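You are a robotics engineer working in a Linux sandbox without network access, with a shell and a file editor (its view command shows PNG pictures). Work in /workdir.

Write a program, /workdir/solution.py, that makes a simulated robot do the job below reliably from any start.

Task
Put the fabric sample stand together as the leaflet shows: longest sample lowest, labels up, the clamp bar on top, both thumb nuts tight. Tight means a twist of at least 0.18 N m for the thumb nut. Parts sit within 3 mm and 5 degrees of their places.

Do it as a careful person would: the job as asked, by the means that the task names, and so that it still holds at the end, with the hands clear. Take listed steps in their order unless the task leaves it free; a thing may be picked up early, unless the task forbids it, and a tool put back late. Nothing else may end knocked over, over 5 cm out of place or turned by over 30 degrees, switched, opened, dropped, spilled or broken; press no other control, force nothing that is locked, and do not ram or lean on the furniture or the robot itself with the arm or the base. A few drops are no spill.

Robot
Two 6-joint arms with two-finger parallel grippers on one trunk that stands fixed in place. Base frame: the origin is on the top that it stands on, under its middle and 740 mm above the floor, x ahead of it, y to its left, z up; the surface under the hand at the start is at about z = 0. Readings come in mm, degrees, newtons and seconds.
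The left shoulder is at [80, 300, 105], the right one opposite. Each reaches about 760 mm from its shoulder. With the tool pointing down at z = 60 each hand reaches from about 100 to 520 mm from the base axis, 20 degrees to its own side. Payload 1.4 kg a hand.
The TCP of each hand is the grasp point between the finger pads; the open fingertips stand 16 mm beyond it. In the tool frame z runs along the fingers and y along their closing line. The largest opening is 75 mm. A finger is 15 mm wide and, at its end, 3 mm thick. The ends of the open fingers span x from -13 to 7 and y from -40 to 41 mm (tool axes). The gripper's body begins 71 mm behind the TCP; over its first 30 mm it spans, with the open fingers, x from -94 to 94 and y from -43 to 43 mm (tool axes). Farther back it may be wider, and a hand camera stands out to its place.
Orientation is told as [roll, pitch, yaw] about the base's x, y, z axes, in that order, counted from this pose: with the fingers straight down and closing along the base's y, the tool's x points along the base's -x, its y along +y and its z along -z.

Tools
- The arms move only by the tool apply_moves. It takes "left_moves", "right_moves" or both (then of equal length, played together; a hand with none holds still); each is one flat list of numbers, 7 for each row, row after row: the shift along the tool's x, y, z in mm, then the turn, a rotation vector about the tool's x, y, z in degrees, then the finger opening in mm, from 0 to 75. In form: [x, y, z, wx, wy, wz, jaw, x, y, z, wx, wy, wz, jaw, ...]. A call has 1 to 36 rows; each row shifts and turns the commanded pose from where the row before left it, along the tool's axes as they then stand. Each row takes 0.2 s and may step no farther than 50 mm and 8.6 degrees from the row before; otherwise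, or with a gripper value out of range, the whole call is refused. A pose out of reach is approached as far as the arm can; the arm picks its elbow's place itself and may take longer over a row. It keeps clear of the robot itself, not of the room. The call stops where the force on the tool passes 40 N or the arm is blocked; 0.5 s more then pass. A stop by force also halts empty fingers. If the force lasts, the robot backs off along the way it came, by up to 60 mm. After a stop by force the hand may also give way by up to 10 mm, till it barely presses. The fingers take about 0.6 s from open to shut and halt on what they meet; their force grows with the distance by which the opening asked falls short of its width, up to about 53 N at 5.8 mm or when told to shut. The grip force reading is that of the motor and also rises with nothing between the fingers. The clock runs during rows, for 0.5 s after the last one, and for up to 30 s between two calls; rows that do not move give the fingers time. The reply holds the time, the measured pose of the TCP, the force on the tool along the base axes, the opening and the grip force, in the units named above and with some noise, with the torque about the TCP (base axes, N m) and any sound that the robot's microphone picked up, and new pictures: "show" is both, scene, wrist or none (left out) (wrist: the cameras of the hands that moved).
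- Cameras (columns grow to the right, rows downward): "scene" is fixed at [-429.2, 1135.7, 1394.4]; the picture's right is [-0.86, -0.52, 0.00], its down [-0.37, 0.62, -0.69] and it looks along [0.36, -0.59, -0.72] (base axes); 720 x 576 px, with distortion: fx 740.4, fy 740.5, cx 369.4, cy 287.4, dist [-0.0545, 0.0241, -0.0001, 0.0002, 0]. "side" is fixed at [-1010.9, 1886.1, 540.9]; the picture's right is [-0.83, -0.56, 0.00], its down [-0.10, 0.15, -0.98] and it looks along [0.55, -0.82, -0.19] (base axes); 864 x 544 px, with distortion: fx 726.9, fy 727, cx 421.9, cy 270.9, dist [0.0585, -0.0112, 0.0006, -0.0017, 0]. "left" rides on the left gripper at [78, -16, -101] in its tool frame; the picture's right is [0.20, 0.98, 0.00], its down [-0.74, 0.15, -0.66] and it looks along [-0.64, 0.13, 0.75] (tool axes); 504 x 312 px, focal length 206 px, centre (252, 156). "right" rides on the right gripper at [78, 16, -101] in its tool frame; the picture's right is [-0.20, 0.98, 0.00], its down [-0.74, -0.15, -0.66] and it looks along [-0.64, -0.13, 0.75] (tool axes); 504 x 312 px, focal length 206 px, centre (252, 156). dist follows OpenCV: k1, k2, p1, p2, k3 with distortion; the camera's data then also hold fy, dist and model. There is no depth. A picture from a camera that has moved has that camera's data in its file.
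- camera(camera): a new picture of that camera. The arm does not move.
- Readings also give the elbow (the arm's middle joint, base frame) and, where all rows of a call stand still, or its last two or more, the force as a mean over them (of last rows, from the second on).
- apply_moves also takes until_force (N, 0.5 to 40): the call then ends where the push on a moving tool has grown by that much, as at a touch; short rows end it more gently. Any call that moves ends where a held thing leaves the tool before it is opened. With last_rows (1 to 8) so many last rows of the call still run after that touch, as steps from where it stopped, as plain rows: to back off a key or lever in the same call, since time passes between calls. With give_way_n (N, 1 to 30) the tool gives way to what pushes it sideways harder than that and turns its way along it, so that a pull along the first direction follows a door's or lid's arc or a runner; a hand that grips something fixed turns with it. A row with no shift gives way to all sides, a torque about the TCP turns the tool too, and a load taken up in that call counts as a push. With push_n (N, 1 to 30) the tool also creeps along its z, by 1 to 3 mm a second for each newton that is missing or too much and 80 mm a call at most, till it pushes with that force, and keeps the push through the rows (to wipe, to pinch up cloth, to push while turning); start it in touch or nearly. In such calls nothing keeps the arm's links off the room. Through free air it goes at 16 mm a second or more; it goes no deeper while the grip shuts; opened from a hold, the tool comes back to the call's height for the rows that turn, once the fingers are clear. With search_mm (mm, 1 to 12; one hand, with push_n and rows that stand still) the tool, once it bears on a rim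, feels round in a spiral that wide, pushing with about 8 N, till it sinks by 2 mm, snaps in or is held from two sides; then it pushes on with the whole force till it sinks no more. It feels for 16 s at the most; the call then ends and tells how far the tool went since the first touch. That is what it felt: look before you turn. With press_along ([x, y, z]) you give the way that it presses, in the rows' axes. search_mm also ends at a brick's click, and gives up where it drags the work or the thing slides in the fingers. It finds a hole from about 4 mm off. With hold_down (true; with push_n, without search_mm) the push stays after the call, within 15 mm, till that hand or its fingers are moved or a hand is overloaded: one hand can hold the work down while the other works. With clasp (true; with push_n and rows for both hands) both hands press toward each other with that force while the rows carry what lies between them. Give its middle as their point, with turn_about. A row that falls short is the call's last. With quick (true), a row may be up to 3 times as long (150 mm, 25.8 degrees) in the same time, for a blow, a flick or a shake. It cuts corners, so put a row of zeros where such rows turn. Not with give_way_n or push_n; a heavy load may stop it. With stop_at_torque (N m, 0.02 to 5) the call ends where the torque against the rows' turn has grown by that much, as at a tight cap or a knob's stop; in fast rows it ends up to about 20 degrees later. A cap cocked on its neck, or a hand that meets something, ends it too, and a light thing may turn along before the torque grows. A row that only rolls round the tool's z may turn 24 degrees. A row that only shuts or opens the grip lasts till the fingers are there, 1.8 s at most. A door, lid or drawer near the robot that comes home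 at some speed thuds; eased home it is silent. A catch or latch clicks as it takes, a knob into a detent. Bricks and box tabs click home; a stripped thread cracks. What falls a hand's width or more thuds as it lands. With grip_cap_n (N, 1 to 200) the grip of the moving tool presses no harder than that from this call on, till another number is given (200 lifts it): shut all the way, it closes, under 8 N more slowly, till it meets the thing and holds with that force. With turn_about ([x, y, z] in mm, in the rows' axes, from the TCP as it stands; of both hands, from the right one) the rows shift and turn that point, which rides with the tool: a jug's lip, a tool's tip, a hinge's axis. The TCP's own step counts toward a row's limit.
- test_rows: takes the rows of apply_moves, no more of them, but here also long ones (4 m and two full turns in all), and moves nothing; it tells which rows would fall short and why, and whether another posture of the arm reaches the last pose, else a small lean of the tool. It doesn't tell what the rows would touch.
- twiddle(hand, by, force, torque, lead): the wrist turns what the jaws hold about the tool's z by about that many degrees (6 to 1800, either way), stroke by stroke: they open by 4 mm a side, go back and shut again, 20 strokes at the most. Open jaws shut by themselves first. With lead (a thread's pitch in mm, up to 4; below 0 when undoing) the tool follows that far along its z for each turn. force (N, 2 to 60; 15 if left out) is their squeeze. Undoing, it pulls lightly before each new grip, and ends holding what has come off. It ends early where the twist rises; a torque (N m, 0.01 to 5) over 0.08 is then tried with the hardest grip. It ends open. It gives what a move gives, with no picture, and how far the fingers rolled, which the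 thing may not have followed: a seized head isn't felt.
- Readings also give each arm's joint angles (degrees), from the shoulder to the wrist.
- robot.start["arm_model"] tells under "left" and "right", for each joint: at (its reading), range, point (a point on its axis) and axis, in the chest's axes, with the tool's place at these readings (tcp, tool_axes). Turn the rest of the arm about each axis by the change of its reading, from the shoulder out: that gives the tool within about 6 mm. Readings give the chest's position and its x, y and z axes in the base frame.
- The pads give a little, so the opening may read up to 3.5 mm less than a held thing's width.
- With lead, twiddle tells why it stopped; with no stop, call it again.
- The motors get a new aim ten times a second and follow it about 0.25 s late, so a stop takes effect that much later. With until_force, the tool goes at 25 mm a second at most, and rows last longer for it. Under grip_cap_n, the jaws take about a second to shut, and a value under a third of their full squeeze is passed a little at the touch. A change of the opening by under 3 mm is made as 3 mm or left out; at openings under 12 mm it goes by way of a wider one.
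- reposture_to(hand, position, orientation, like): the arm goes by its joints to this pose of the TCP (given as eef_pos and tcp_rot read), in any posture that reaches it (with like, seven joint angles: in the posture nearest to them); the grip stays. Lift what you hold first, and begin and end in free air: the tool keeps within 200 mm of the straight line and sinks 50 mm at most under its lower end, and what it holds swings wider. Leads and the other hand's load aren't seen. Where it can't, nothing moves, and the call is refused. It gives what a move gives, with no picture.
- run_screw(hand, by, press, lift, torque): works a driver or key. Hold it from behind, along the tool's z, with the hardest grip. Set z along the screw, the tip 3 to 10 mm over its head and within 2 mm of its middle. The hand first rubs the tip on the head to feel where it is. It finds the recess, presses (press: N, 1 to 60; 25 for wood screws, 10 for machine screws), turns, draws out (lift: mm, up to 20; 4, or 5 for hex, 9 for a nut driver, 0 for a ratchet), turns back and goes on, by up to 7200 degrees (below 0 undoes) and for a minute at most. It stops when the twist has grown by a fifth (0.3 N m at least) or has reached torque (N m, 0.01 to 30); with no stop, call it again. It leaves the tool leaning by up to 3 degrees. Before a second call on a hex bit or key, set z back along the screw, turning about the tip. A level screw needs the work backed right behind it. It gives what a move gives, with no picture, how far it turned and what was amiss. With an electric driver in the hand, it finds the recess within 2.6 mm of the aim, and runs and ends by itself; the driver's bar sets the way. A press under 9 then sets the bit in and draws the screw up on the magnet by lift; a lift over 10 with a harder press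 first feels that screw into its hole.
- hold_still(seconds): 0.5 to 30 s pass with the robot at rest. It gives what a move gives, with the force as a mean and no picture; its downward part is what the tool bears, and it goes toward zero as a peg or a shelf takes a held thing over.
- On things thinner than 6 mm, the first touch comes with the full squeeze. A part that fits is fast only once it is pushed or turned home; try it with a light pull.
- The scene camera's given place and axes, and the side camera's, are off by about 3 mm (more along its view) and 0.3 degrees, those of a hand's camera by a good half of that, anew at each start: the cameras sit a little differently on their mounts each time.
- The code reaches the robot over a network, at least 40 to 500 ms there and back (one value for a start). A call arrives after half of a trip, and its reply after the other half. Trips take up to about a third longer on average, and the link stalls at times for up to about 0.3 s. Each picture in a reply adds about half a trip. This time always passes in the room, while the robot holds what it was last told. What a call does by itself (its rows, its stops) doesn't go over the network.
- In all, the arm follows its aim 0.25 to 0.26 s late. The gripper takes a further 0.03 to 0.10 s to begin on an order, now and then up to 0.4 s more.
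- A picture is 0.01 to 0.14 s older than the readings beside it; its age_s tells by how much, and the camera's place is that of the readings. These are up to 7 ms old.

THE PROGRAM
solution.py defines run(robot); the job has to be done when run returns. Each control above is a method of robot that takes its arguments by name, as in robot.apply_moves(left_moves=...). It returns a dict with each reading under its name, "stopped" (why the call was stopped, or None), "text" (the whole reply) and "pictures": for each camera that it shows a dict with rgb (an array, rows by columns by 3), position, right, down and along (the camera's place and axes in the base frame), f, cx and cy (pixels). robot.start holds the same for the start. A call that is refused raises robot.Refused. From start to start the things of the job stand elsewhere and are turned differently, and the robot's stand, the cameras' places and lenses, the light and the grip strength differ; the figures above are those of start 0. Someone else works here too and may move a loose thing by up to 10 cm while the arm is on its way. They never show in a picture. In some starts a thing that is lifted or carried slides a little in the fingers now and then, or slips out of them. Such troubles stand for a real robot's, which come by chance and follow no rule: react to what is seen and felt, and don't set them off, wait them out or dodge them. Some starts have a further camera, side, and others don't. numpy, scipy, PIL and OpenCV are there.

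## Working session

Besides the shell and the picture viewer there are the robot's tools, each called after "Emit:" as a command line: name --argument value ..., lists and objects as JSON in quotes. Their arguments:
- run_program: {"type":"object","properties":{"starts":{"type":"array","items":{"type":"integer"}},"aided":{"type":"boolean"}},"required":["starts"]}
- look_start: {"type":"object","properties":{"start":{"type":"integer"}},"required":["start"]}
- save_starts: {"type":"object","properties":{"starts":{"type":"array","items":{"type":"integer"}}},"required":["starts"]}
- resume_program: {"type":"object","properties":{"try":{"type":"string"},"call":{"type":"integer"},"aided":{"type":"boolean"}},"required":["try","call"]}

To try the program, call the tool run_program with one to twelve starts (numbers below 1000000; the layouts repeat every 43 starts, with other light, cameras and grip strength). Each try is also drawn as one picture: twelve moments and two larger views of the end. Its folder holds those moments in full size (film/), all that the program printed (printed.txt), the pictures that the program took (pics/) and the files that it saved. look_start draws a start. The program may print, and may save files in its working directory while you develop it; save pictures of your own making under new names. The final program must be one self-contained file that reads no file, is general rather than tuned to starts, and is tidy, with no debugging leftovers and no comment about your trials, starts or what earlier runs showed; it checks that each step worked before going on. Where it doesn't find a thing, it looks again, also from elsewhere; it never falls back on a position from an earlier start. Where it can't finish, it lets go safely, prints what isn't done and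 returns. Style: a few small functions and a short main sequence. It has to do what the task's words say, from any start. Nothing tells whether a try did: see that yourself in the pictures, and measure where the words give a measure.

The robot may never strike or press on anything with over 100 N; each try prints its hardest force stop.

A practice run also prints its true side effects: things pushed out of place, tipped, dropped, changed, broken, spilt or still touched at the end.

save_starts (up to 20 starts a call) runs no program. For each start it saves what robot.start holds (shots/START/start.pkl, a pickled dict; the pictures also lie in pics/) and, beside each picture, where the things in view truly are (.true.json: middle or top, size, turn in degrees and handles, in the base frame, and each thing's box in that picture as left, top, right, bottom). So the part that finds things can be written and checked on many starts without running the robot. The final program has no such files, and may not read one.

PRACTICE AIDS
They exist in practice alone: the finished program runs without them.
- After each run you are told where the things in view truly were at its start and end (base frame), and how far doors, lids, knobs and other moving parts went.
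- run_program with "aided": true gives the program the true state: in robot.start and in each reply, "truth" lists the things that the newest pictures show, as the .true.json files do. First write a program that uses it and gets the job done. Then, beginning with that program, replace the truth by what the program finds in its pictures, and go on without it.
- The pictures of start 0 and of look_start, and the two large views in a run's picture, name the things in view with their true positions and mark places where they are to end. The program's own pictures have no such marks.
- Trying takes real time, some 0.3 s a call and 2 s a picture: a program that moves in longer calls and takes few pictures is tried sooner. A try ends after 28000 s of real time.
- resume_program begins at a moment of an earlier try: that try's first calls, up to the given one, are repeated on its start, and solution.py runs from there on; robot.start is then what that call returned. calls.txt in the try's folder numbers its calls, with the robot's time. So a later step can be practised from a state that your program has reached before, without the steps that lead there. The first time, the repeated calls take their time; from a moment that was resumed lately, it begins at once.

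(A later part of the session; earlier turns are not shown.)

```bash
cd /workdir; cat src/a_geom.py src/b_parts.py src/c_view.py
```

```text
"""Put the fabric sample stand together.

The cameras feed one map that holds the places of the parts and the errors of the arms.
Each part is taken by a planned grasp, measured in the hand, and lowered onto the posts.
Lengths are in mm, angles in degrees, forces in newtons.
"""
from contextlib import suppress
from dataclasses import dataclass
from itertools import islice, product

import cv2
import numpy as np
from numpy.linalg import inv, norm
from scipy.spatial.transform import Rotation


class Trouble(Exception):
    """A step didn't work."""


# ---------------------------------------------------------------- geometry and kinematics

DOWN = np.diag([-1.0, 1.0, -1.0])
UP = np.array([0.0, 0.0, 1.0])
BASES = {"left": np.array([60.0, 300.0]), "right": np.array([60.0, -300.0])}
OTHER = {"left": "right", "right": "left"}
SHOULDER_OUT, SHOULDER_HEIGHT = 20.0, 105.1
LINKS = np.array([264.0, 252.24, 74.0])
ELBOW_STRAIGHT = 13.77
WRIST_IN_TOOL = np.array([-44.0, 0.0, -166.3])
JOINT_LOW = np.array([-140.0, -80.0, 26.0, -85.0, -80.0, -111.0])
JOINT_HIGH = np.array([140.0, 110.0, 165.0, 83.5, 80.0, 111.0])
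JOINT_ENDS = np.array([147.0, 117.0, 174.0, 87.5, 87.5, 117.5])
LEVERS = np.array([7.5, 7.0, 5.5, 4.2, 3.0, 1.6])
SWING, SHOULDER, ROLL = np.eye(6)[[0, 1, 5]]
FOLDED = np.array([0.0, -18.0, 118.0, 62.0, 0.0, 0.0])
FINGERTIP = 16.0
TIP = np.array([[1, 0, 0, 0], [0, 1, 0, 0], [0, 0, 1, -FINGERTIP], [0, 0, 0, 1]])


def rot(vector):
    return cv2.Rodrigues(np.radians(np.asarray(vector, float)))[0]


def rotvec(matrix):
    return Rotation.from_matrix(matrix).as_rotvec(degrees=True)


def unit(angle):
    return np.array([np.cos(np.radians(angle)), np.sin(np.radians(angle)), 0.0])


def heading(vector):
    return np.degrees(np.arctan2(vector[..., 1], vector[..., 0]))


def wrap(angle):
    return (angle + 180) % 360 - 180


def pose(position=(0, 0, 0), turn=np.eye(3)):
    matrix = np.eye(4)
    matrix[:3, :3], matrix[:3, 3] = turn, position
    return matrix


def planar(x, y, yaw, z=0.0):
    return pose((x, y, z), rot((0, 0, yaw)))


def raised(poses, height):
    return pose((0, 0, height)) @ poses


def nudged(frame, twist):
    """The frame shifted by twist[:3] and turned about its own origin by twist[3:]."""
    return pose(frame[:3, 3] + twist[:3], rot(twist[3:]) @ frame[:3, :3])


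def twist_between(start, end):
    return np.r_[end[:3, 3] - start[:3, 3], rotvec(end[:3, :3] @ start[:3, :3].T)]


def apply(frames, points):
    return np.asarray(points, float) @ np.swapaxes(frames[..., :3, :3], -1, -2) + frames[..., None, :3, 3]


def arm_points(side, joints):
    """Shoulder, elbow, wrist pitch joint and wrist middle for joints of shape (..., 6)."""
    pitch = np.radians(np.cumsum(joints[..., 1:4], -1) - [0, ELBOW_STRAIGHT, 0])
    zero = np.zeros_like(pitch[..., :1])
    out = SHOULDER_OUT + np.concatenate([zero, np.cumsum(LINKS * np.sin(pitch), -1)], -1)
    up = SHOULDER_HEIGHT + np.concatenate([zero, np.cumsum(LINKS * np.cos(pitch), -1)], -1)
    swing = np.radians(joints[..., :1])
    return np.stack([BASES[side][0] + out * np.cos(swing), BASES[side][1] + out * np.sin(swing), up], -1)


def forward(side, joints):
    """Tool poses for joints (swing, shoulder, elbow, wrist pitch, wrist yaw, roll)."""
    joints = np.asarray(joints, float)
    flat = joints.reshape(-1, 6)
    wrist = np.c_[flat[:, 1:4].sum(1) - 180, flat[:, 4:]]
    turn = Rotation.from_rotvec(flat[:, :1] * UP, degrees=True) * Rotation.from_euler("YXZ", wrist, degrees=True)
    poses = np.tile(np.eye(4), (len(flat), 1, 1))
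    poses[:, :3, :3] = turn.as_matrix() @ DOWN
    poses[:, :3, 3] = arm_points(side, flat)[:, 3] - poses[:, :3, :3] @ WRIST_IN_TOOL
    return poses.reshape(joints.shape[:-1] + (4, 4))


def inverse(side, poses):
    """Joints for tool poses; the elbow comes out straight where a pose is too far away."""
    wrist = poses[..., :3, 3] + poses[..., :3, :3] @ WRIST_IN_TOOL
    offset = wrist[..., :2] - BASES[side]
    swing = np.arctan2(offset[..., 1], offset[..., 0])
    turn = poses[..., :3, :3] @ DOWN
    cos, sin = np.cos(swing)[..., None], np.sin(swing)[..., None]
    along, across = cos * turn[..., 0, :] + sin * turn[..., 1, :], cos * turn[..., 1, :] - sin * turn[..., 0, :]
    pitch = np.arctan2(along[..., 2], turn[..., 2, 2])
    yaw, roll = -np.arcsin(np.clip(across[..., 2], -1, 1)), np.arctan2(across[..., 0], across[..., 1])
    out = norm(offset, axis=-1) - SHOULDER_OUT + LINKS[2] * np.sin(pitch)
    up = wrist[..., 2] - SHOULDER_HEIGHT + LINKS[2] * np.cos(pitch)
    bend = np.arccos(np.clip((out**2 + up**2 - LINKS[0]**2 - LINKS[1]**2) / (2 * LINKS[0] * LINKS[1]), -1, 1))
    shoulder = np.arctan2(out, up) - np.arctan2(LINKS[1] * np.sin(bend), LINKS[0] + LINKS[1] * np.cos(bend))
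    elbow = bend + np.radians(ELBOW_STRAIGHT)
    return np.degrees(np.stack([swing, shoulder, elbow, pitch + np.pi - shoulder - elbow, yaw, roll], -1))


def read_pose(reply, side):
    turn = Rotation.from_euler("xyz", reply[side + "_tcp_rot"], degrees=True).as_matrix()
    return pose(reply[side + "_eef_pos"], turn @ DOWN)


def tool_pose(position, yaw=0.0, lean=0.0):
    """Fingers down, closing across the direction yaw, with their tips swung ahead by lean."""
    return pose(position, rot((0, 0, yaw)) @ rot((0, -lean, 0)) @ DOWN)


def sensitivity(function, at, step=0.05):
    """Columns: the twist of the frame function(at) for a unit change of each entry of at."""
    frame = function(at)
    return np.array([twist_between(frame, function(at + step * one)) / step for one in np.eye(len(at))]).T
# ---------------------------------------------------------------- the parts

HOLE_FROM_END, HOLE_SPACING, LABEL_FROM_END = 22.0, 58.0, 8.0
NUT_LEAD_IN, NUT_CHAMFER, NUT_CORE = 6.5, 1.0, (12.3, 7.5)
POSTS = np.array([[42.0, 0.0, 98.0], [100.0, 0.0, 98.0]])


@dataclass(eq=False)
class Part:
    """A part of the stand. Its frame lies in the middle of its underside, x toward its holes."""
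    name: str
    kind: str
    size: tuple
    colour: tuple
    where: str = "lost"
    fallen: bool = False
    axis: tuple = (0.0, 0.0, 1.0)
    slot: slice = None
    origin: np.ndarray = None
    tried: tuple = ()
    tight: bool = False
    width: float = 0.0
    leeway: float = 18.0

    @property
    def done(self):
        return self.where == "stand" and (self.tight or self.kind != "nut")

    @property
    def upset(self):
        """Whether it is known to lie on the wrong face."""
        return self.axis[2] < 0.9

    @property
    def opening(self):
        """How far the fingers open to get round the width that is to be gripped."""
        return self.width + self.leeway

    @property
    def faint(self):
        """Whether the part is nearly as pale as the table and its label."""
        return min(self.colour) > 0.8

    @property
    def holes(self):
        far = self.size[0] / 2 - HOLE_FROM_END
        holes = np.array([[far - HOLE_SPACING, 0, self.size[2]], [far, 0, self.size[2]]])
        return holes if self.kind in ("sample", "bar") else holes[:0]

    @property
    def open_holes(self):
        return self.holes[:0] if self.where == "stand" else self.holes

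    def middle(self, frame):
        return apply(frame, [UP * self.size[2] / 2])[0]

    def outline(self, step=6.0):
        """Points around the underside and their outward normals."""
        half = np.array([*self.size[:2], 0]) / 2
        if self.kind == "nut":
            normals = np.array([unit(angle) for angle in range(0, 360, 12)])
            return normals * (half - NUT_CHAMFER), normals
        points, normals = [], []
        for angle in range(0, 360, 90):
            normal, tangent = unit(angle), unit(angle + 90)
            reach = abs(tangent @ half) - 4
            for along in np.linspace(-reach, reach, int(2 * reach / step) + 2):
                points.append(normal * half + tangent * along)
                normals.append(normal)
        return np.array(points), np.array(normals)


def kit():
    """The foot and the parts in the leaflet's order, with their colours as parts of the table's."""
    return [
        Part("foot", "foot", (280, 95.4, 19.2), (0.35, 0.36, 0.385)),
        Part("navy sample", "sample", (250, 50, 8), (0.30, 0.35, 0.51)),
        Part("teal sample", "sample", (229, 50, 8), (0.30, 0.60, 0.68)),
        Part("green sample", "sample", (208, 50, 8), (0.50, 0.60, 0.42)),
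        Part("yellow sample", "sample", (187, 50, 8), (1.02, 0.89, 0.29)),
        Part("red sample", "sample", (166, 50, 8), (0.87, 0.43, 0.365)),
        Part("beige sample", "sample", (145, 50, 8), (0.97, 0.93, 0.87)),
        Part("grey sample", "sample", (124, 50, 8), (0.67, 0.675, 0.74)),
        Part("clamp bar", "bar", (102, 50, 10), (0.50, 0.37, 0.31)),
        Part("first thumb nut", "nut", (26.6, 26.6, 16.6), (0.80, 0.63, 0.30)),
        Part("second thumb nut", "nut", (26.6, 26.6, 16.6), (0.80, 0.63, 0.30)),
    ]
# ---------------------------------------------------------------- pictures

GAMMA = 2.0
FINGER = np.array([[x, y, 18] for x in (8, -14) for y in (-1, 5)]
                  + [[x, y, -50] for x in (9, -32) for y in (-1, 28)]
                  + [[x, y, -72] for x in (9, -50) for y in (-1, 28)], float)
CROSS = np.array([[0, 0], [3, 0], [-3, 0], [0, 3], [0, -3]])
PALM = np.array(list(product((9, -94), (-46, 46), (-69, -100))), float)


def camera_frame(picture):
    left, _, right = np.linalg.svd(np.array([picture["right"], picture["down"], picture["along"]]).T)
    return pose(picture["position"], left @ right)


class View:
    """A picture with its camera and, for each pixel, the depth up to which nothing is known to cover it."""

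    def __init__(self, name, picture):
        self.name, self.picture = name, picture
        self.camera = camera_frame(picture)
        self.image = cv2.GaussianBlur((picture["rgb"].astype(np.float32) / 255)**GAMMA, (0, 0), 0.7)
        self.free = np.full(self.image.shape[:2], 1e4, np.float32)
        self.readings = self.slack = self.tool = self.by_errors = None

    def project(self, points):
        """Pixels and depths of points."""
        local = (points - self.camera[:3, 3]) @ self.camera[:3, :3]
        depth = local[..., 2]
        flat = local[..., :2] / np.maximum(depth, 1.0)[..., None]
        lens = self.picture
        if lens.get("dist") is not None:
            k1, k2, p1, p2, k3 = lens["dist"]
            square = np.minimum((flat**2).sum(-1, keepdims=True), 2.0)
            radial = 1 + square * (k1 + square * (k2 + square * k3))
            flat = flat * (radial + 2 * (flat @ [[p2], [p1]])) + square * [p2, p1]
        return flat * [lens["f"], lens.get("fy") or lens["f"]] + [lens["cx"] - 0.5, lens["cy"] - 0.5], depth

    def cover(self, points):
        """Mask the hull of points."""
        pixels, depth = self.project(points)
        if (depth > 10).sum() > 2:
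            hull = cv2.convexHull(np.int32(np.clip(pixels[depth > 10], -5000, 5000).round()))
            self.free = np.minimum(self.free, cv2.fillConvexPoly(self.free.copy(), hull, depth.min() - 5))

    def cover_balls(self, balls):
        for pixel, depth, radius in zip(*self.project(balls[:, :3]), balls[:, 3]):
            if depth > radius + 20 and norm(pixel) < 5000:
                disc = np.int32(pixel).tolist(), int(self.picture["f"] * radius / depth)
                self.free = np.minimum(self.free, cv2.circle(self.free.copy(), *disc, depth - radius, -1))

    def sample(self, pixels, image=None):
        grid = np.clip(pixels, -1e4, 1e4).astype(np.float32).reshape(len(pixels), -1, 2)
        image, method = (self.image, cv2.INTER_LINEAR) if image is None else (image, cv2.INTER_NEAREST)
        values = cv2.remap(image, grid, None, method, borderMode=cv2.BORDER_CONSTANT)
        return values.reshape(pixels.shape[:-1] + image.shape[2:])

    def shows(self, points, blockers=()):
        """Which points are in the picture and hidden neither by the robot nor by blockers."""
        pixels, depth = self.project(points)
        free = cv2.erode(self.free, np.ones((5, 5)), borderValue=0)
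        seen = (depth > 30) & (self.sample(pixels, free) > depth)
        for size, frame in blockers:
            seen &= ~crosses_box(self.camera[:3, 3], points, size, frame)
        return seen

    def pull(self, points, directions):
        """How the pixels of points move along image directions for each mm that the points move."""
        local = (points - self.camera[:3, 3]) @ self.camera[:3, :3]
        depth = local[:, 2:]
        gradient = np.c_[directions, -(directions * local[:, :2]).sum(1, keepdims=True) / depth]
        return (gradient * self.picture["f"] / depth) @ self.camera[:3, :3].T


def crosses_box(eye, points, size, frame, margin=2.0):
    start, ends = apply(inv(frame), [eye])[0], apply(inv(frame), points)
    high = np.array([size[0] / 2, size[1] / 2, size[2]]) + margin
    low = np.array([-high[0], -high[1], 0])
    rays = ends - start + 1e-9
    first, second = (low - start) / rays, (high - start) / rays
    enter, leave = np.minimum(first, second).max(-1), np.maximum(first, second).min(-1)
    return (enter < leave) & (enter < 1) & (leave > 0)


def tint(light):
    """Brightness and two hues, scaled so that shade counts for little."""
    red, green, blue = np.moveaxis(light**(1 / GAMMA), -1, 0)
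    grey = (red + green + blue) / 3 + 0.03
    return np.stack([np.log(grey) / 3, (red - green) / grey, (blue - green) / grey], -1)


def face_tint(view, part, frame, blockers):
    """The tint of the part's upper face, or None where too little of it is in view."""
    points = apply(frame, part.outline()[0] * 0.6 + UP * part.size[2])
    points = points[view.shows(points, blockers)]
    return np.median(tint(view.sample(view.project(points)[0])), 0) if len(points) > 3 else None


def visible_edges(view, part, frame, blockers):
    """Points on the part's edges, their outward normals, and the sign of the step in brightness there."""
    points, normals = part.outline()
    points, normals = apply(frame, points), normals @ frame[:3, :3].T
    facing = ((view.camera[:3, 3] - points) * normals).sum(1) > 0
    top = points + frame[:3, 2] * part.size[2]
    shaded = facing & (part.kind != "nut") & (frame[2, 3] < 12)
    use_top = ~facing | (part.kind != "nut")
    use_bottom = facing if part.kind == "nut" else shaded & (part.kind != "foot")
    name_plate = (normals @ frame[:3, 0] < -0.5) & (part.kind == "foot")
    signs = np.r_[-1.0 * (shaded & ~name_plate)[use_top], shaded[use_bottom]]
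    points, normals = np.r_[top[use_top], points[use_bottom]], np.r_[normals[use_top], normals[use_bottom]]
    seen = view.shows(points, blockers)
    return points[seen], normals[seen], signs[seen]


def match_edges(view, part, frame, blockers, radius):
    """Edge points, the image normals there, how far along them the picture has each edge (or nan), how clearly."""
    points, outward, signs = visible_edges(view, part, frame, blockers)
    if len(points) == 0:
        return points, np.zeros((0, 2)), np.zeros(0), np.zeros(0)
    pixels, depth = view.project(points)
    along = view.project(points + np.cross(frame[:3, 2], outward))[0] - pixels
    along /= norm(along, axis=1, keepdims=True) + 1e-9
    across = along[:, ::-1] * [-1, 1]
    across *= np.sign(((view.project(points + outward)[0] - pixels) * across).sum(1))[:, None]
    steps = np.arange(-radius - 3, radius + 3.1, 0.5)
    spread = np.arange(-1, 2) * (0.5 if part.kind == "nut" else 1.5)
    grid = pixels[:, None, None] + steps[:, None, None] * across[:, None, None] + spread[:, None] * along[:, None, None]
    light, free = view.sample(grid).mean(2), view.sample(grid[:, :, 1], view.free) > depth[:, None]
    inner, outer, steps = light[:, :-8], light[:, 8:], steps[4:-4]
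    slope = (light[:, 5:-3] - light[:, 3:-5]) * 255 / GAMMA
    strength = np.where(signs[:, None] == 0, norm(slope, axis=2), signs[:, None] * slope.sum(2) / np.sqrt(3))
    gain = ((inner + outer).mean(2) / 2 + 0.003)**(1 / GAMMA - 1) * free[:, 3:-5] * free[:, 5:-3]
    contrast = np.maximum(strength * gain, 0)
    appeal = contrast / (contrast + 12) * np.exp(-0.5 * (steps / radius)**2)
    face = face_tint(view, part, frame, blockers)
    if face is not None:
        scale = [0, 0.5, 0.5] if part.kind == "nut" else 1
        inside, outside = (norm((tint(side) - face) * scale, axis=2) for side in (inner, outer))
        appeal /= 1 + np.where(signs[:, None] > 0, 0, inside / (0.06 + 0.25 * outside))**2
    appeal[:, 1:-1] *= (strength[:, 1:-1] >= strength[:, :-2]) & (strength[:, 1:-1] >= strength[:, 2:])
    each, peak = np.arange(len(points)), 1 + np.argmax(appeal[:, 1:-1], 1)
    before, best, after = (strength[each, peak + k] for k in (-1, 0, 1))
    offset = steps[peak] + 0.25 * (before - after) / np.minimum(before - 2 * best + after, -1e-6)
    clear = appeal[each, peak]
    return points, across, np.where(clear > 0.1, offset, np.nan), clear / 0.7


def match_holes(view, part, frame, blockers, radius=3.0):
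    """For each hole in view: its middle and where the picture has a ring of edges, in the plane of the part's face."""
    steps = np.arange(-14, 14.1, 0.5)
    flat = np.stack(np.meshgrid(steps, steps, [0]), -1)[:, :, 0]
    rim, found = norm(flat, axis=-1), []
    ring = (np.exp(2j * np.radians(heading(flat)) - ((rim - 5) / 3)**4))[12:-12, 12:-12]
    for hole in part.open_holes:
        points = apply(frame, hole + flat)
        if not view.shows(points[rim < 9], blockers).all():
            continue
        patch = cv2.GaussianBlur(view.sample(view.project(points)[0])**(1 / GAMMA), (0, 0), 1)
        down, right = np.gradient(patch, axis=(0, 1))
        size = norm(right + 1j * down, axis=-1)
        edges = ((right + 1j * down)**2).sum(-1) / (size**2 + (0.003 + 0.8 * np.percentile(size[rim < 9], 90))**2)
        score = (cv2.filter2D(edges.real, -1, ring.real) + cv2.filter2D(edges.imag, -1, ring.imag)) * (rim < 7)
        weight = np.maximum(score - 0.8 * score.max(), 0)
        middle = (flat * weight[..., None]).sum((0, 1)) / (weight.sum() + 1e-9)
        if norm(middle) < radius and score.max() > 0.095 * abs(ring).sum():
            found.append(apply(frame, [hole, hole + middle]))
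    return found


def plain_holes(view, part, frame, blockers):
    """Whether the view has the part's holes without eyelets, as they are on the back of a sample."""
    rings, marks = [[radius * unit(angle) for angle in range(0, 360, 15)] for radius in (5.3, 10.5)], []
    for _, hole in match_holes(view, part, frame, blockers):
        eyelet, fabric = tint(view.sample(view.project(hole + rings @ frame[:3, :3].T)[0]))
        marks.append(np.median(norm(eyelet - np.median(fabric, 0), axis=1)))
    return max(marks, default=1) < 0.06


def measure(view, part, frame, blockers, radius, holes=True):
    """Misfits in pixels between the picture and the part at frame, with the points and their pull."""
    matches = match_edges(view, part, frame, blockers, radius)
    points, across, misfit, weight = (column[~np.isnan(matches[2])] for column in matches)
    for expected, found in match_holes(view, part, frame, blockers, 6.0) if holes else ():
        points, across = np.r_[points, [expected] * 2], np.r_[across, np.eye(2)]
        misfit = np.r_[misfit, view.project(found)[0] - view.project(expected)[0]]
        weight = np.r_[weight, 15.0, 15.0]
    weight = weight / (1 + (misfit / max(0.5, radius / 3))**2)
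    return points, view.pull(points, across), misfit, weight


def twist_rows(points, pull, origin):
    """How misfits answer to a twist of the points about origin."""
    return np.c_[pull, np.radians(np.cross(points - origin, pull))]


def support(view, part, frame, blockers):
    """How many edge points of the part should be seen, and which share of them the picture confirms."""
    found = np.abs(match_edges(view, part, frame, blockers, 3)[2]) < 1.3
    count = (found | (visible_edges(view, part, frame, blockers)[2] >= 0)).sum()
    return count, found.sum() / max(count, 1)


def agreement(view, part, frames, blockers):
    """For each frame: how many of the part's ends, holes and label the view bears out, less twice those it denies."""
    face, end = face_tint(view, part, frames[len(frames) // 2], blockers), part.size[0] / 2
    if face is None or part.kind == "nut":
        return np.zeros(len(frames))
    marks = [[[(side * (end + 8), y), (side * (end - 5), y)] for y in (14, 19)] for side in (-1, 1)]
    marks += [[[(x, 0), (x + step, 0)] for step in (-12, 12)] for x in part.open_holes[:, 0]]
    marks += [[[(LABEL_FROM_END - end, y), (20 - end, y)] for y in (-12, 2)]] * (part.kind == "sample")
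    spots = np.array([[*(mark + CROSS), beside] for mark, beside in np.reshape(marks, (-1, 2, 2))])
    points = apply(frames, np.insert(spots.reshape(-1, 2), 2, part.size[2], axis=1))
    tints = tint(view.sample(view.project(points)[0])).reshape(len(frames), len(spots), -1, 3)
    own, off_face = tint(np.array(part.colour)**GAMMA), (tints[:, :, -1] - face) * [0.6, 1, 1]
    contrast, first_hole, label = tints - tints[:, :, -1:], 4, 4 + 2 * len(part.open_holes)
    ray = view.camera[:3, 3] - frames[len(frames) // 2, :3, 3]
    blur = 1 + 0.04 * norm(ray)**3 / (view.picture["f"]**2 * abs(ray[2]) + 1)
    holes = contrast[:, first_hole:label, :, 0]
    contrast = np.c_[norm(contrast[:, :first_hole, 0], axis=-1) / (0.025 + 0.1 * norm(own)),
                     np.maximum(-holes, holes / 2).max(2) * blur / 0.06, contrast[:, label:, :, 0].max(2) / 0.03]
    stands_out = 1 - 1 / (1 + contrast**3)
    on_face = 1 / (1 + (norm(off_face, axis=-1) / (norm(off_face + own * [0.6, 1, 1], axis=-1) + 1e-6))**4)
    votes = (2 * np.minimum(stands_out, on_face) - 1) * view.shows(points, blockers).reshape(tints.shape[:3]).all(2)
    votes[:, label:] = np.maximum(votes[:, label:], -0.3 if part.faint else -1)
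    return np.minimum(votes, 2 * votes).sum(1) / 2


def shown(view, part, frame, blockers):
    """Whether the view bears out the part at frame, rather than end for end with its holes in the same places."""
    rival = frame @ planar(part.holes[:, 0].sum(), 0, 180) if part.kind == "sample" and part.where != "stand" else frame
    other, own = agreement(view, part, np.array([rival, frame]), blockers)
    return support(view, part, frame, blockers)[1] > 0.5 and own > max(-0.7, other - 1)
```

```bash
cd /workdir; cat src/e_plan.py
```

```text
# ---------------------------------------------------------------- room to move

ROOM, CRUISE = 30.0, 140.0
BASE_SIZE = (92, 230, 64)
LEAFLET_TILT, LEAFLET_SIZE = 29.0, (420.0, 303.0)
FINGER_BALLS = np.array([[-10, 1.5, 14, 2], [5, 1.5, 14, 2], [-10, 4, 2, 5], [2, 4, 2, 5], [-14, 8, -18, 9],
                         [0, 8, -18, 9], [-22, 14, -45, 15], [-2, 14, -45, 15], [-48, 16, -55, 17],
                         [-78, 18, -64, 15]], float)
BODY_BALLS = np.array([[x, y, -86, 15] for x in (-78, -45, -12) for y in (-48, -16, 16, 48)]
                      + [[78, y, -101, 20] for y in (-16, 16)]
                      + [[35, 0, -105, 15], [-44, 0, -130, 38], [-44, 0, -175, 42]], float)
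TABLE_SIZE, WALL_BEHIND, WALL_RIGHT = (860.0, 1200.0), 415.0, 595.0
WHOLE_HAND = np.array([[0, 0, -25, 52], [-44, 0, -100, 70], [65, 0, -101, 36], [-44, 0, -175, 45]], float)
POLE_BALLS = np.array([[0, 0, 0, 64], [0, 0, 35, 60], [0, 0, 85, 42], [-160, 0, 600, 40], [-165, 0, 680, 45]]
                      + [[-0.37 * rise, 0, 110 + rise, 30] for rise in range(0, 460, 40)]
                      + [[-100, y, 660, 55] for y in (-45, 0, 45)], float)


def placed(frames, balls):
    """Balls (x, y, z, radius) carried by frames."""
    middles = apply(frames, balls[:, :3])
    return np.concatenate([middles, np.broadcast_to(balls[:, 3:], middles.shape[:-1] + (1,))], -1)


def part_balls(part):
    rim = part.outline(step=14)[0]
    points = np.r_[rim * (1 - part.size[2] / np.array(part.size)), rim[:len(rim) // 2] * [1, 0, 0]]
    return np.c_[points + UP * part.size[2] / 2, np.full(len(points), part.size[2] / 2)]


def hand_balls(jaw):
    finger = FINGER_BALLS + [0, jaw / 2, 0, 0]
    return np.r_[finger, finger * [1, -1, 1, 1], BODY_BALLS]


def link_balls(side, joints):
    """Balls over the elbow, the forearm and the wrist's motor."""
    points = arm_points(side, joints)
    shares = np.array([[0, 1, 0, 0], [0, 0.7, 0.3, 0], [0, 0.35, 0.65, 0], [0, 0, 1, 0]])
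    forearm = points[..., 2, :] - points[..., 1, :]
    motor = points[..., 3, :] + 60 * forearm / norm(forearm, axis=-1, keepdims=True)
    middles = np.concatenate([shares @ points, motor[..., None, :]], -2)
    radii = np.broadcast_to([[65.0], [65], [50], [42], [45]], middles.shape[:-1] + (1,))
    return np.concatenate([middles, radii], -1)


def arm_balls(side, joints, carried):
    return np.concatenate([placed(forward(side, joints), carried), link_balls(side, joints)], -2)


def whole_arm(side, joints):
    shoulder, elbow = arm_points(side, joints)[:2]
    return np.r_[np.linspace([*shoulder, 56], [*elbow, 38], 7), arm_balls(side, joints, WHOLE_HAND)]


def box(size, frame):
    """An obstacle: the frame of its middle, its half sizes, and a radius that rounds it."""
    return frame @ pose(UP * size[2] / 2), np.array(size) / 2, 0.0


def table(sunk=0.0):
    return box((4000, 4000, 200), pose((0, 0, -200 - sunk)))


def balls_as_obstacles(balls):
    return [(pose(ball[:3]), np.zeros(3), ball[3]) for ball in balls]


def board(leaflet):
    """The size and frame of the leaflet's board, from the frame of its lower edge."""
    return (4, *LEAFLET_SIZE), leaflet @ pose(turn=rot((0, LEAFLET_TILT, 0)))


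def trunk():
    return balls_as_obstacles(POLE_BALLS + [0, 0, 0, 9]) + [box(BASE_SIZE, pose((*base, 0))) for base in BASES.values()]


def limbs(side, postures):
    """What an arm can meet of itself and of the other arm."""
    own_shoulder = [[*BASES[side], 100, 80], [*BASES[side], 170, 45]]
    return balls_as_obstacles(np.r_[own_shoulder, whole_arm(OTHER[side], postures[OTHER[side]])])


def fixtures(world):
    """The robot's trunk and, once they are known, the walls, the posts and the leaflet."""
    things = trunk()
    if world.bench is not None:
        things += [box((200, 4000, 2000), world.bench @ pose((WALL_BEHIND + 100, 0, -100))),
                   box((4000, 200, 2000), world.bench @ pose((0, -WALL_RIGHT - 100, -100)))]
        things += [box((7, 7, z), world.frame(world.foot) @ pose((x, y, 0))) for x, y, z in POSTS]
    if world.leaflet is not None:
        things += [box(*board(world.leaflet)), box((190, LEAFLET_SIZE[0], 4), world.leaflet @ pose((93, 0, 0)))]
    return things


def obstacles(world, side=None, but=(), postures=None):
    """What the arm on this side has to keep clear of, with the other arm parked or as postures has it."""
    things = fixtures(world) + (limbs(side, postures or world.parked) if side else [])
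    return things + [box(part.size, world.frame(part)) for part in world.on("table", "stand") if part not in but]


def clearance(balls, things):
    """The least gap between each set of balls and the obstacles, up to ROOM."""
    middles, gap = balls[..., :3].reshape(-1, 3), np.full(balls[..., 0].size, np.inf)
    for frame, half, radius in things:
        reach = np.abs(frame[:3, :3]) @ half + radius + balls[..., 3].max() + ROOM
        near = np.flatnonzero(np.abs(middles[:, 0] - frame[0, 3]) < reach[0])
        near = near[(np.abs(middles[near, 1:] - frame[1:3, 3]) < reach[1:]).all(1)]
        beyond = np.abs((middles[near] - frame[:3, 3]) @ frame[:3, :3]) - half
        gap[near] = np.minimum(gap[near], norm(np.maximum(beyond, 0), axis=1) + np.minimum(beyond.max(1), 0) - radius)
    return np.minimum((gap.reshape(balls.shape[:-1]) - balls[..., 3]).min(-1), ROOM)


def parking(world, side):
    """Joints that hold an idle arm folded and swung as far outward as the walls allow."""
    options = FOLDED + np.sign(BASES[side][1]) * np.outer(range(50, -1, -10), SWING)
    return options[clearance(placed(forward(side, options), WHOLE_HAND), fixtures(world)).argmax()]


def strain(joints):
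    """A cost that grows toward the ends of the joints' ranges and with a straight elbow."""
    margin = np.minimum(joints - JOINT_LOW, JOINT_HIGH - joints)
    cost = (np.maximum(0, 1 - margin / [15, 15, 40, 10, 15, 15])**2).sum(-1) + (joints[..., 5] / 200)**2
    return np.where(margin.min(-1) < 0, np.inf, cost)


def rate(side, tools, jaw=None, things=(), rise=20.0):
    """The cost of coming down to these tool poses; endless where one is out of reach or blocked."""
    joints = inverse(side, tools)
    cost = strain(joints) + strain(inverse(side, raised(tools, rise))) / 2
    within = np.isfinite(cost)
    if things and within.any():
        gap = clearance(arm_balls(side, joints[within], hand_balls(jaw)), things)
        cost[within] += np.where(gap < 1, np.inf, 3 * np.maximum(0, 1 - gap / 12)**2)
    return cost


def crowding(world, side, tools, jaw):
    """A cost for poses near the robot's own body, which it keeps clear of by the readings of its motors."""
    joints = inverse(side, inv(world.stand(side)) @ tools)
    balls = arm_balls(side, joints - world.joint_error(side, joints, 0), hand_balls(jaw))
    gap = clearance(balls, trunk() + limbs(side, world.parked))
    return np.where(gap < -3, np.inf, 2 * np.maximum(0, 1 - gap / 15)**2)


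def lifted(side, joints, height):
    """Joints with the tool that much higher: straight up as far as is easy, the rest by the shoulder."""
    tool = forward(side, joints)
    rises = np.linspace(0, height, 9)
    straight = inverse(side, np.array([raised(tool, rise) for rise in rises]))
    best = np.argmin(strain(straight) - rises / 60)
    lever = norm(tool[:2, 3] - BASES[side]) - SHOULDER_OUT
    return (straight[best] if best else joints) - SHOULDER * np.degrees((height - rises[best]) / lever)


def detours(side, leave, arrive):
    """Lists of joint values to pass between these two: none, or ones with the hand drawn in and held high."""
    yield []
    for (height, lean), reach in product(((160, 12), (230, 30), (400, 70)), (200, 290, 380)):
        hub = inverse(side, tool_pose((*(BASES[side] + [reach, 0]), height), 0, lean))
        first, second = (np.r_[end[0], hub[1:5], end[5]] for end in (leave, arrive))
        yield from ([(first + second) / 2], [first, second], [first, first * (1 - ROLL), second * (1 - ROLL), second])


def route(world, side, start, goal, carried):
    """Joint values that lead from start to goal with the most room, or None; only its two ends may be tight."""
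    things = obstacles(world, side, postures=world.postures) + [table()]
    levers = LEVERS + ROLL * np.radians(norm(carried[:, :2], axis=1).max())
    leaves, arrives = ([lifted(side, end, max(0, CRUISE - forward(side, end)[2, 3])), end] for end in (start, goal))
    for leave, arrive in product(leaves, arrives):
        paths, costs = [[goal]] + [[leave, *between, arrive, goal] for between in detours(side, leave, arrive)], []
        for path in paths:
            joints = np.concatenate([np.linspace(here, there, int(norm((there - here) * levers) / 20) + 2)
                                     for here, there in zip([start, *path], path)])
            gap = clearance(arm_balls(side, joints, carried), things)
            gained = np.minimum(np.maximum.accumulate(gap), np.maximum.accumulate(gap[::-1])[::-1])
            if (gap >= gained - 1).all() and (gap < ROOM).sum() < 8:
                return path
            blocked, squeeze = (gap < np.minimum(3, np.minimum(gained, 1.5 * gained) - 2)).any(), 1 - gap / ROOM
            costs.append(np.inf if blocked else (1 + 20 * squeeze**2 + 200 * squeeze**5).sum())
        if np.isfinite(min(costs)):
            return paths[np.argmin(costs)]
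    return None


# ---------------------------------------------------------------- grasps and plans

LEANS = (-16, -8, 0, 8, 15, 20, 24, 28, 33, 38)


@dataclass
class Plan:
    """Which arm takes a part how, and whether it mounts, lays, drags, turns or flips it to the target."""
    cost: float
    action: str
    side: str
    grasp: np.ndarray
    target: np.ndarray


def grasps(part):
    """Tool poses in the part's frame, with their costs for carrying it and for mounting it."""
    if part.kind == "nut":
        yaws, leans = np.array(list(product(range(0, 360, 15), LEANS))).T
        tools = [tool_pose(unit(yaw) * lean / 20, yaw, lean) for yaw, lean in zip(yaws, leans)]
        return np.array(tools) @ TIP, 0 * leans, ((leans - 12) / 25)**2
    reach = part.size[0] / 2 - 12
    alongs = np.linspace(-reach, reach, int(reach / 6) + 1)
    yaws, alongs, leans = np.array(list(product((0, 180), alongs, LEANS))).T
    tools = [tool_pose((along, 0, 0), yaw, lean) for yaw, along, lean in zip(yaws, alongs, leans)]
    past_hole = alongs * np.cos(np.radians(yaws)) - part.holes[0, 0]
    mounting = (past_hole / 45)**2 + ((leans - 18) / 20)**2
    return np.array(tools) @ TIP, (alongs / 70)**2 + (leans / 60)**2, mounting


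def seats(world, part):
    """The frames that are right for the part on the stand, in the foot's frame."""
    mounted = world.on("stand")
    if part.kind == "nut":
        post = POSTS[-1 - sum(other.kind == "nut" for other in mounted)]
        return np.array([planar(*post[:2], yaw, post[2] - NUT_LEAD_IN) for yaw in range(0, 360, 15)])
    height = world.foot.size[2] + 0.6 + sum(other.size[2] for other in mounted)
    along = POSTS[1, 0] - part.holes[1, 0]
    return np.array([planar(along, 0, yaw, height) for yaw in ((0, 180) if part.kind == "bar" else (0,))])


def mounting_costs(world, part, side, tools):
    """For each grasp the cost of mounting the part with it, and the seat that suits it best."""
    frames = seats(world, part)
    things = obstacles(world, side, but=[part, world.foot] + world.on("stand"))
    seated = world.frame(world.foot) @ frames[:, None] @ tools
    over_posts = raised(seated, POSTS[0, 2] + 15 - frames[0, 2, 3])
    cost = 2 * rate(side, over_posts, rise=8)
    if part.kind != "nut":
        cost += rate(side, seated, part.opening, things, rise=0) / 2
    return cost.min(0), frames[cost.argmin(0)]


def free_spots(world, part):
    """Frames on the table where the part would lie clear of everything."""
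    yaws = range(0, 360, 20) if part.kind != "nut" else (0,)
    spots = np.array([planar(*spot) for spot in product(range(140, 520, 25), range(-475, 500, 25), yaws)])
    corners = apply(spots, np.array(list(product((-0.5, 0.5), (-0.5, 0.5), (0,)))) * part.size)
    on_table = (np.abs(apply(inv(world.bench), corners)[..., :2]) < np.array(TABLE_SIZE) / 2 - 50).all((1, 2))
    spots, things = spots[on_table & (corners[..., 0].min(-1) > 60)], obstacles(world, but=[part])
    if world.foot.where == "lost":
        things.append(box(np.add(world.foot.size, [150, 150, 0]), world.frame(world.foot)))
    spots = spots[clearance(placed(spots, np.array([[0, 0, 4, part.size[1] / 2]])), things) > 10]
    return spots[clearance(placed(spots, part_balls(part)), things) > 14]


def remoteness(frames):
    """A cost for places far from the middle of the table."""
    return norm(frames[..., :2, 3] - [300, 0], axis=-1) / 200


def flipping_costs(world, part, side, tools):
    """For each grasp the cost of standing the part past upright on its far end, and its frame there."""
    spots, things = free_spots(world, part)[::3], obstacles(world, side, [part]) + [table()]
    costs, frames = np.full(len(tools), np.inf), np.zeros_like(tools)
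    alongs = (tools @ inv(TIP))[:, 0, 3]
    for index in np.flatnonzero(np.abs(alongs) > part.size[0] / 2 - 13) if len(spots) else ():
        end = np.sign(alongs[index])
        half = end * part.size[0] / 2
        tipped = spots @ pose((0.8 * half, 0, 0), rot((0, -end * 112, 0))) @ pose((half, 0, -part.size[2]))
        cost = rate(side, tipped @ tools[index], part.opening, things) + remoteness(spots)
        costs[index], frames[index] = cost.min(), tipped[cost.argmin()]
    return costs, frames


def over_stand(world, start, goals):
    """Whether the straight ways from start to the goals lead over the stand."""
    start, goals = (frames[..., :3, 3] * [1, 1, 0] + UP for frames in (start, goals))
    return crosses_box(start, goals, world.foot.size, world.frame(world.foot), 10)


def transfers(world, part, tools, pick, finish):
    """Plans that lay the part on a free spot from which it can be taken by a grasp that suits the next step."""
    spots, things = free_spots(world, part), {side: obstacles(world, side, but=[part]) for side in BASES}

    def cheapest(costs, check_room):
        best = {side: np.argsort(costs[side])[:14] for side in BASES}
        totals = np.hstack([costs[side][best[side]] + rate(side, spots[:, None] @ tools[best[side]], part.opening,
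                                                           things[side] if check_room else ()) for side in BASES])
        choices = [(side, tools[index]) for side in BASES for index in best[side]]
        return totals.min(1), [choices[k] for k in totals.argmin(1)]

    if len(spots):
        spots = spots[np.argsort(cheapest(pick, False)[0] + np.minimum(cheapest(finish, False)[0], 20))[:250]]
        (laying, choices), taking = cheapest(pick, True), cheapest(finish, True)[0]
        costs = 2.5 + laying + np.minimum(taking, 20) + over_stand(world, world.frame(part), spots)
        for spot, cost, choice in zip(spots, costs, choices):
            yield Plan(cost, "lay", *choice, spot)


def pressings(world, part, side, spot, things):
    """Tool poses that press the shut fingers on a spot of the part's face, with their costs; a flat hand slides."""
    leans, rolls = np.array(list(product((15, 25, 35, 42, 54), (0, -90, 90, -105, 105)))).T
    hands = np.array([tool_pose((0, 0, 0), 0, lean) @ planar(-5 * (roll == 0), 0, roll) @ TIP
                      for lean, roll in zip(leans, rolls)])
    point = apply(world.frame(part), [spot + UP * part.size[2]])[0]
    tools = pose(point, rot(UP * heading(point[:2] - BASES[side]))) @ hands
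    cost = rate(side, tools, 0, things, rise=0) + crowding(world, side, tools, 0) + reluctance(part, tools)
    return tools, cost + leans / 100 + 8 * (leans > 45)


def drags(world, part):
    """Plans that draw a flat part toward an arm."""
    frame, balls, rim = world.frame(part), part_balls(part), part.outline(step=30)[0]
    for side, (inset, risk), edge in product(BASES, ((14, 0), (7, 1)), rim):
        things, spot = obstacles(world, side, but=[part]), edge * (1 - np.array([2, 2, 0]) * inset / part.size)
        tools, cost = pressings(world, part, side, spot, things + [table()])
        outward = apply(frame, [spot])[0, :2] - BASES[side]
        least_gap = min(8, clearance(placed(frame, balls), things) - 1)
        for veer in (0, -20, 20) if np.isfinite(cost.min()) else ():
            for way in np.arange(30, norm(outward) - 380, 30):
                shift = pose(-way * unit(heading(outward) + veer))
                if clearance(placed(shift @ frame, balls), things) < least_gap:
                    break
                total = cost + rate(side, shift @ tools, 0, things + [table()]) + risk + abs(veer) / 40
                yield Plan(9 + total.min() + (norm(outward) - way - 380) / 40, "drag", side,
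                           inv(frame) @ tools[total.argmin()], shift @ frame)


def freeings(world, part):
    """Plans that draw a flat part away from what leaves no room for a finger beside it."""
    frame, shifts = world.frame(part), np.array([pose(45 * unit(angle)) for angle in range(0, 360, 15)])
    balls, things = part_balls(part), obstacles(world, but=[part])
    gaps = clearance(placed(shifts @ frame, balls)[:, :, None], things)
    best = np.argmax(gaps.min(1) + gaps.mean(1))
    if clearance(placed(frame, balls), things) < min(24, gaps[best].min() - 3):
        for side, along, across in product(BASES, (0, -20, 20, -40, 40), (0, -12, 12)):
            things = obstacles(world, side, but=[part]) + [table()]
            tools, cost = pressings(world, part, side, np.array([along, across, 0]), things)
            cost += rate(side, shifts[best] @ tools, 0, things) + abs(along) / 30 + abs(across) / 30
            yield Plan(8 + cost.min(), "drag", side, inv(frame) @ tools[cost.argmin()], shifts[best] @ frame)


def turnings(world, nut):
    """Plans that grip a nut in any way that the room allows and set it down as nearly upright as the wrist can."""
    yaws, leans, cants = np.array(list(product(range(0, 360, 15), range(-42, 43, 14), (0, -12, 12, -24, 24)))).T
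    hands = np.array([tool_pose((0, 0, 0), yaw, lean) @ pose(turn=rot((cant, 0, 0))) @ raised(TIP, 3)
                      for yaw, lean, cant in zip(yaws, leans, cants)])
    frame, level, jaw = world.frame(nut), hands[cants == 0], nut.opening
    picks = pose(nut.middle(frame)) @ hands
    lays = raised(free_spots(world, nut)[::7, None], 14) @ level
    ahead, across, along = (nut.axis @ picks[:, :3, :3]).T
    upright = (np.outer(ahead, level[:, 2, 0]) + np.outer(along, level[:, 2, 2])) / np.hypot(ahead, along)[:, None]
    landing = np.interp(upright, np.cos(np.radians([115, 108, 90, 70, 55, 48, 20])), [99, 14, 10, 12, 99, 3, 0])
    for side in BASES:
        things = obstacles(world, side, [nut])
        pick = rate(side, picks, jaw, things + [table(5)]) + crowding(world, side, picks, jaw)
        pick += reluctance(nut, picks) + (across / 0.3)**4 + (cants / 30)**2
        lay = rate(side, lays, jaw, things + [table(5)]) + remoteness(lays)
        total = pick[:, None] + lay.min(0) + landing
        first, second = np.unravel_index(total.argmin(), total.shape)
        grasp = inv(frame) @ picks[first]
        yield Plan(9 + total.min(), "turn", side, grasp, lays[lay[:, second].argmin(), second] @ inv(grasp))


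def on_edge(part, upper):
    """The frame, in that of a spot, of a flat part that leans over it with the edge on this side raised."""
    edge = np.array([0, upper * part.size[1] / 2, 0])
    return pose(-edge, rot((upper * 52, 0, 0))) @ pose(edge)


def rightings(world, part):
    """Plans that take a steeply leaning flat part by the faces at its upper edge and tip it onto a free spot."""
    frame, reach, edge = world.frame(part), part.size[0] / 2 - 20, part.size[1] / 2
    upper, part.width, part.leeway = np.sign(frame[2, 1]), part.size[2], 26.0
    options = np.array(list(product(np.linspace(-reach, reach, 11), (12, 22), (0, 14), (0, 180), range(-28, 43, 14))))
    tools = np.array([pose((along, upper * (edge - depth), part.width / 2), rot((upper * (cant - 90), 0, 0)))
                      @ tool_pose((0, 0, 0), yaw, lean) @ TIP for along, depth, cant, yaw, lean in options])
    spots, picks = free_spots(world, part) @ on_edge(part, upper), frame @ tools
    for side in BASES if len(spots) else ():
        things = obstacles(world, side, [part]) + [table(12)]
        cost = rate(side, picks, part.opening, things) + crowding(world, side, picks, part.opening)
        cost += reluctance(part, picks) + (options - [0, 22, 0, 0, 0])**2 @ np.array([60, 12, 14, np.inf, 50])**-2
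        for index in np.argsort(cost)[:16]:
            total = rate(side, spots @ tools[index], part.opening, things) + remoteness(spots)
            yield Plan(cost[index] + total.min(), "turn", side, tools[index], spots[total.argmin()])


def reluctance(part, tools):
    """A cost for tool poses like those that have been tried on the part in vain."""
    return sum(2 * np.exp(-(norm(tools[:, :3, 3] - tried[:3, 3], axis=1) / 25)**2
                          - (norm(tools[:, :3, :3] - tried[:3, :3], axis=(1, 2)) / 0.6)**2) for tried in part.tried)


def vantage(world, part, views, last_side):
    """An arm and a tool pose from which its camera has a free sight of the part, unlike that of the views."""
    middle, options = part.middle(world.frame(part)), []
    over, back = (middle, 0) if part.kind == "nut" else (np.r_[middle[:2], 110], 100)
    yaws, leans, heights = np.array(list(product(range(0, 360, 15), (0, 15, 30, 40), (65, 110)))).T
    tools = np.array([tool_pose(over + UP * height - back * unit(yaw), yaw, lean)
                      for yaw, lean, height in zip(yaws, leans, heights)])
    for side in BASES:
        eyes = (tools @ world.mounts[side])[:, :3, 3]
        cost = rate(side, tools, 75, obstacles(world, side), 0) + reluctance(part, tools) + 3 * (side != last_side)
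        cost += 8 * np.any([crosses_box(middle, eyes, *blocker) for blocker in world.blockers(part)], axis=0)
        for view in views:
            cost += 8 * np.exp(-(wrap(heading(eyes - middle) - heading(view.camera[:3, 3] - middle)) / 50)**2)
        cost += ((leans - 25) / 20)**2 + heights / 25
        options.append((cost.min(), side, tools[cost.argmin()]))
    cost, side, tool = min(options, key=lambda option: option[0])
    if np.isinf(cost):
        raise Trouble(f"neither arm can get near the {part.name}")
    return side, tool


def picking_costs(world, part, tools):
    """For each arm the costs of these grasps; the fingers open less widely where only that leaves them room."""
    picks = world.frame(part) @ tools
    for leeway in (18.0, 9.0, 18.0):
        part.width, part.leeway, costs = part.size[1], leeway, {}
        for side in BASES:
            things = obstacles(world, side, [part]) + [table(12)]
            costs[side] = rate(side, raised(picks, 3 * part.fallen), part.opening, things) + reluctance(part, picks)
            costs[side] += crowding(world, side, picks, part.size[1] + 18) + 99 * (part.kind == "nut" and part.upset)
        if min(cost.min() for cost in costs.values()) < 99:
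            break
    return costs


def fittings(world, part):
    """Plans that mount the part, or flip it if it lies label down, or else bring it nearer to that."""
    tools, carrying, mounting = grasps(part)
    pick, plans, finish = picking_costs(world, part, tools), [], {}
    action, costs = ("flip", flipping_costs) if part.kind == "sample" and part.upset else ("mount", mounting_costs)
    for side in BASES:
        cost, targets = costs(world, part, side, tools)
        finish[side] = cost + (carrying + mounting) * (action == "mount")
        total, pick[side] = pick[side] + finish[side], pick[side] + carrying
        plans.append(Plan(total.min(), action, side, tools[total.argmin()], targets[total.argmin()]))
    if min(plan.cost for plan in plans) > 3.5:
        plans += transfers(world, part, tools, pick, finish)
    if min(plan.cost for plan in plans) > 9:
        if part.kind == "nut":
            plans += turnings(world, part)
        elif world.height(part) < 24:
            plans += [*freeings(world, part), *drags(world, part)]
    return plans


def plan_for(world, part):
    """The best plan for the part as it lies, or None."""
    tilt = np.degrees(np.arccos(min(1, world.frame(part)[2, 2]))) * (part.kind != "nut")
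    for plans in [fittings] if tilt < 30 else [fittings, rightings] if tilt < 45 else [rightings, fittings]:
        best = min(plans(world, part), key=lambda plan: plan.cost, default=None)
        if best and best.cost < 99:
            return best
    return None
```

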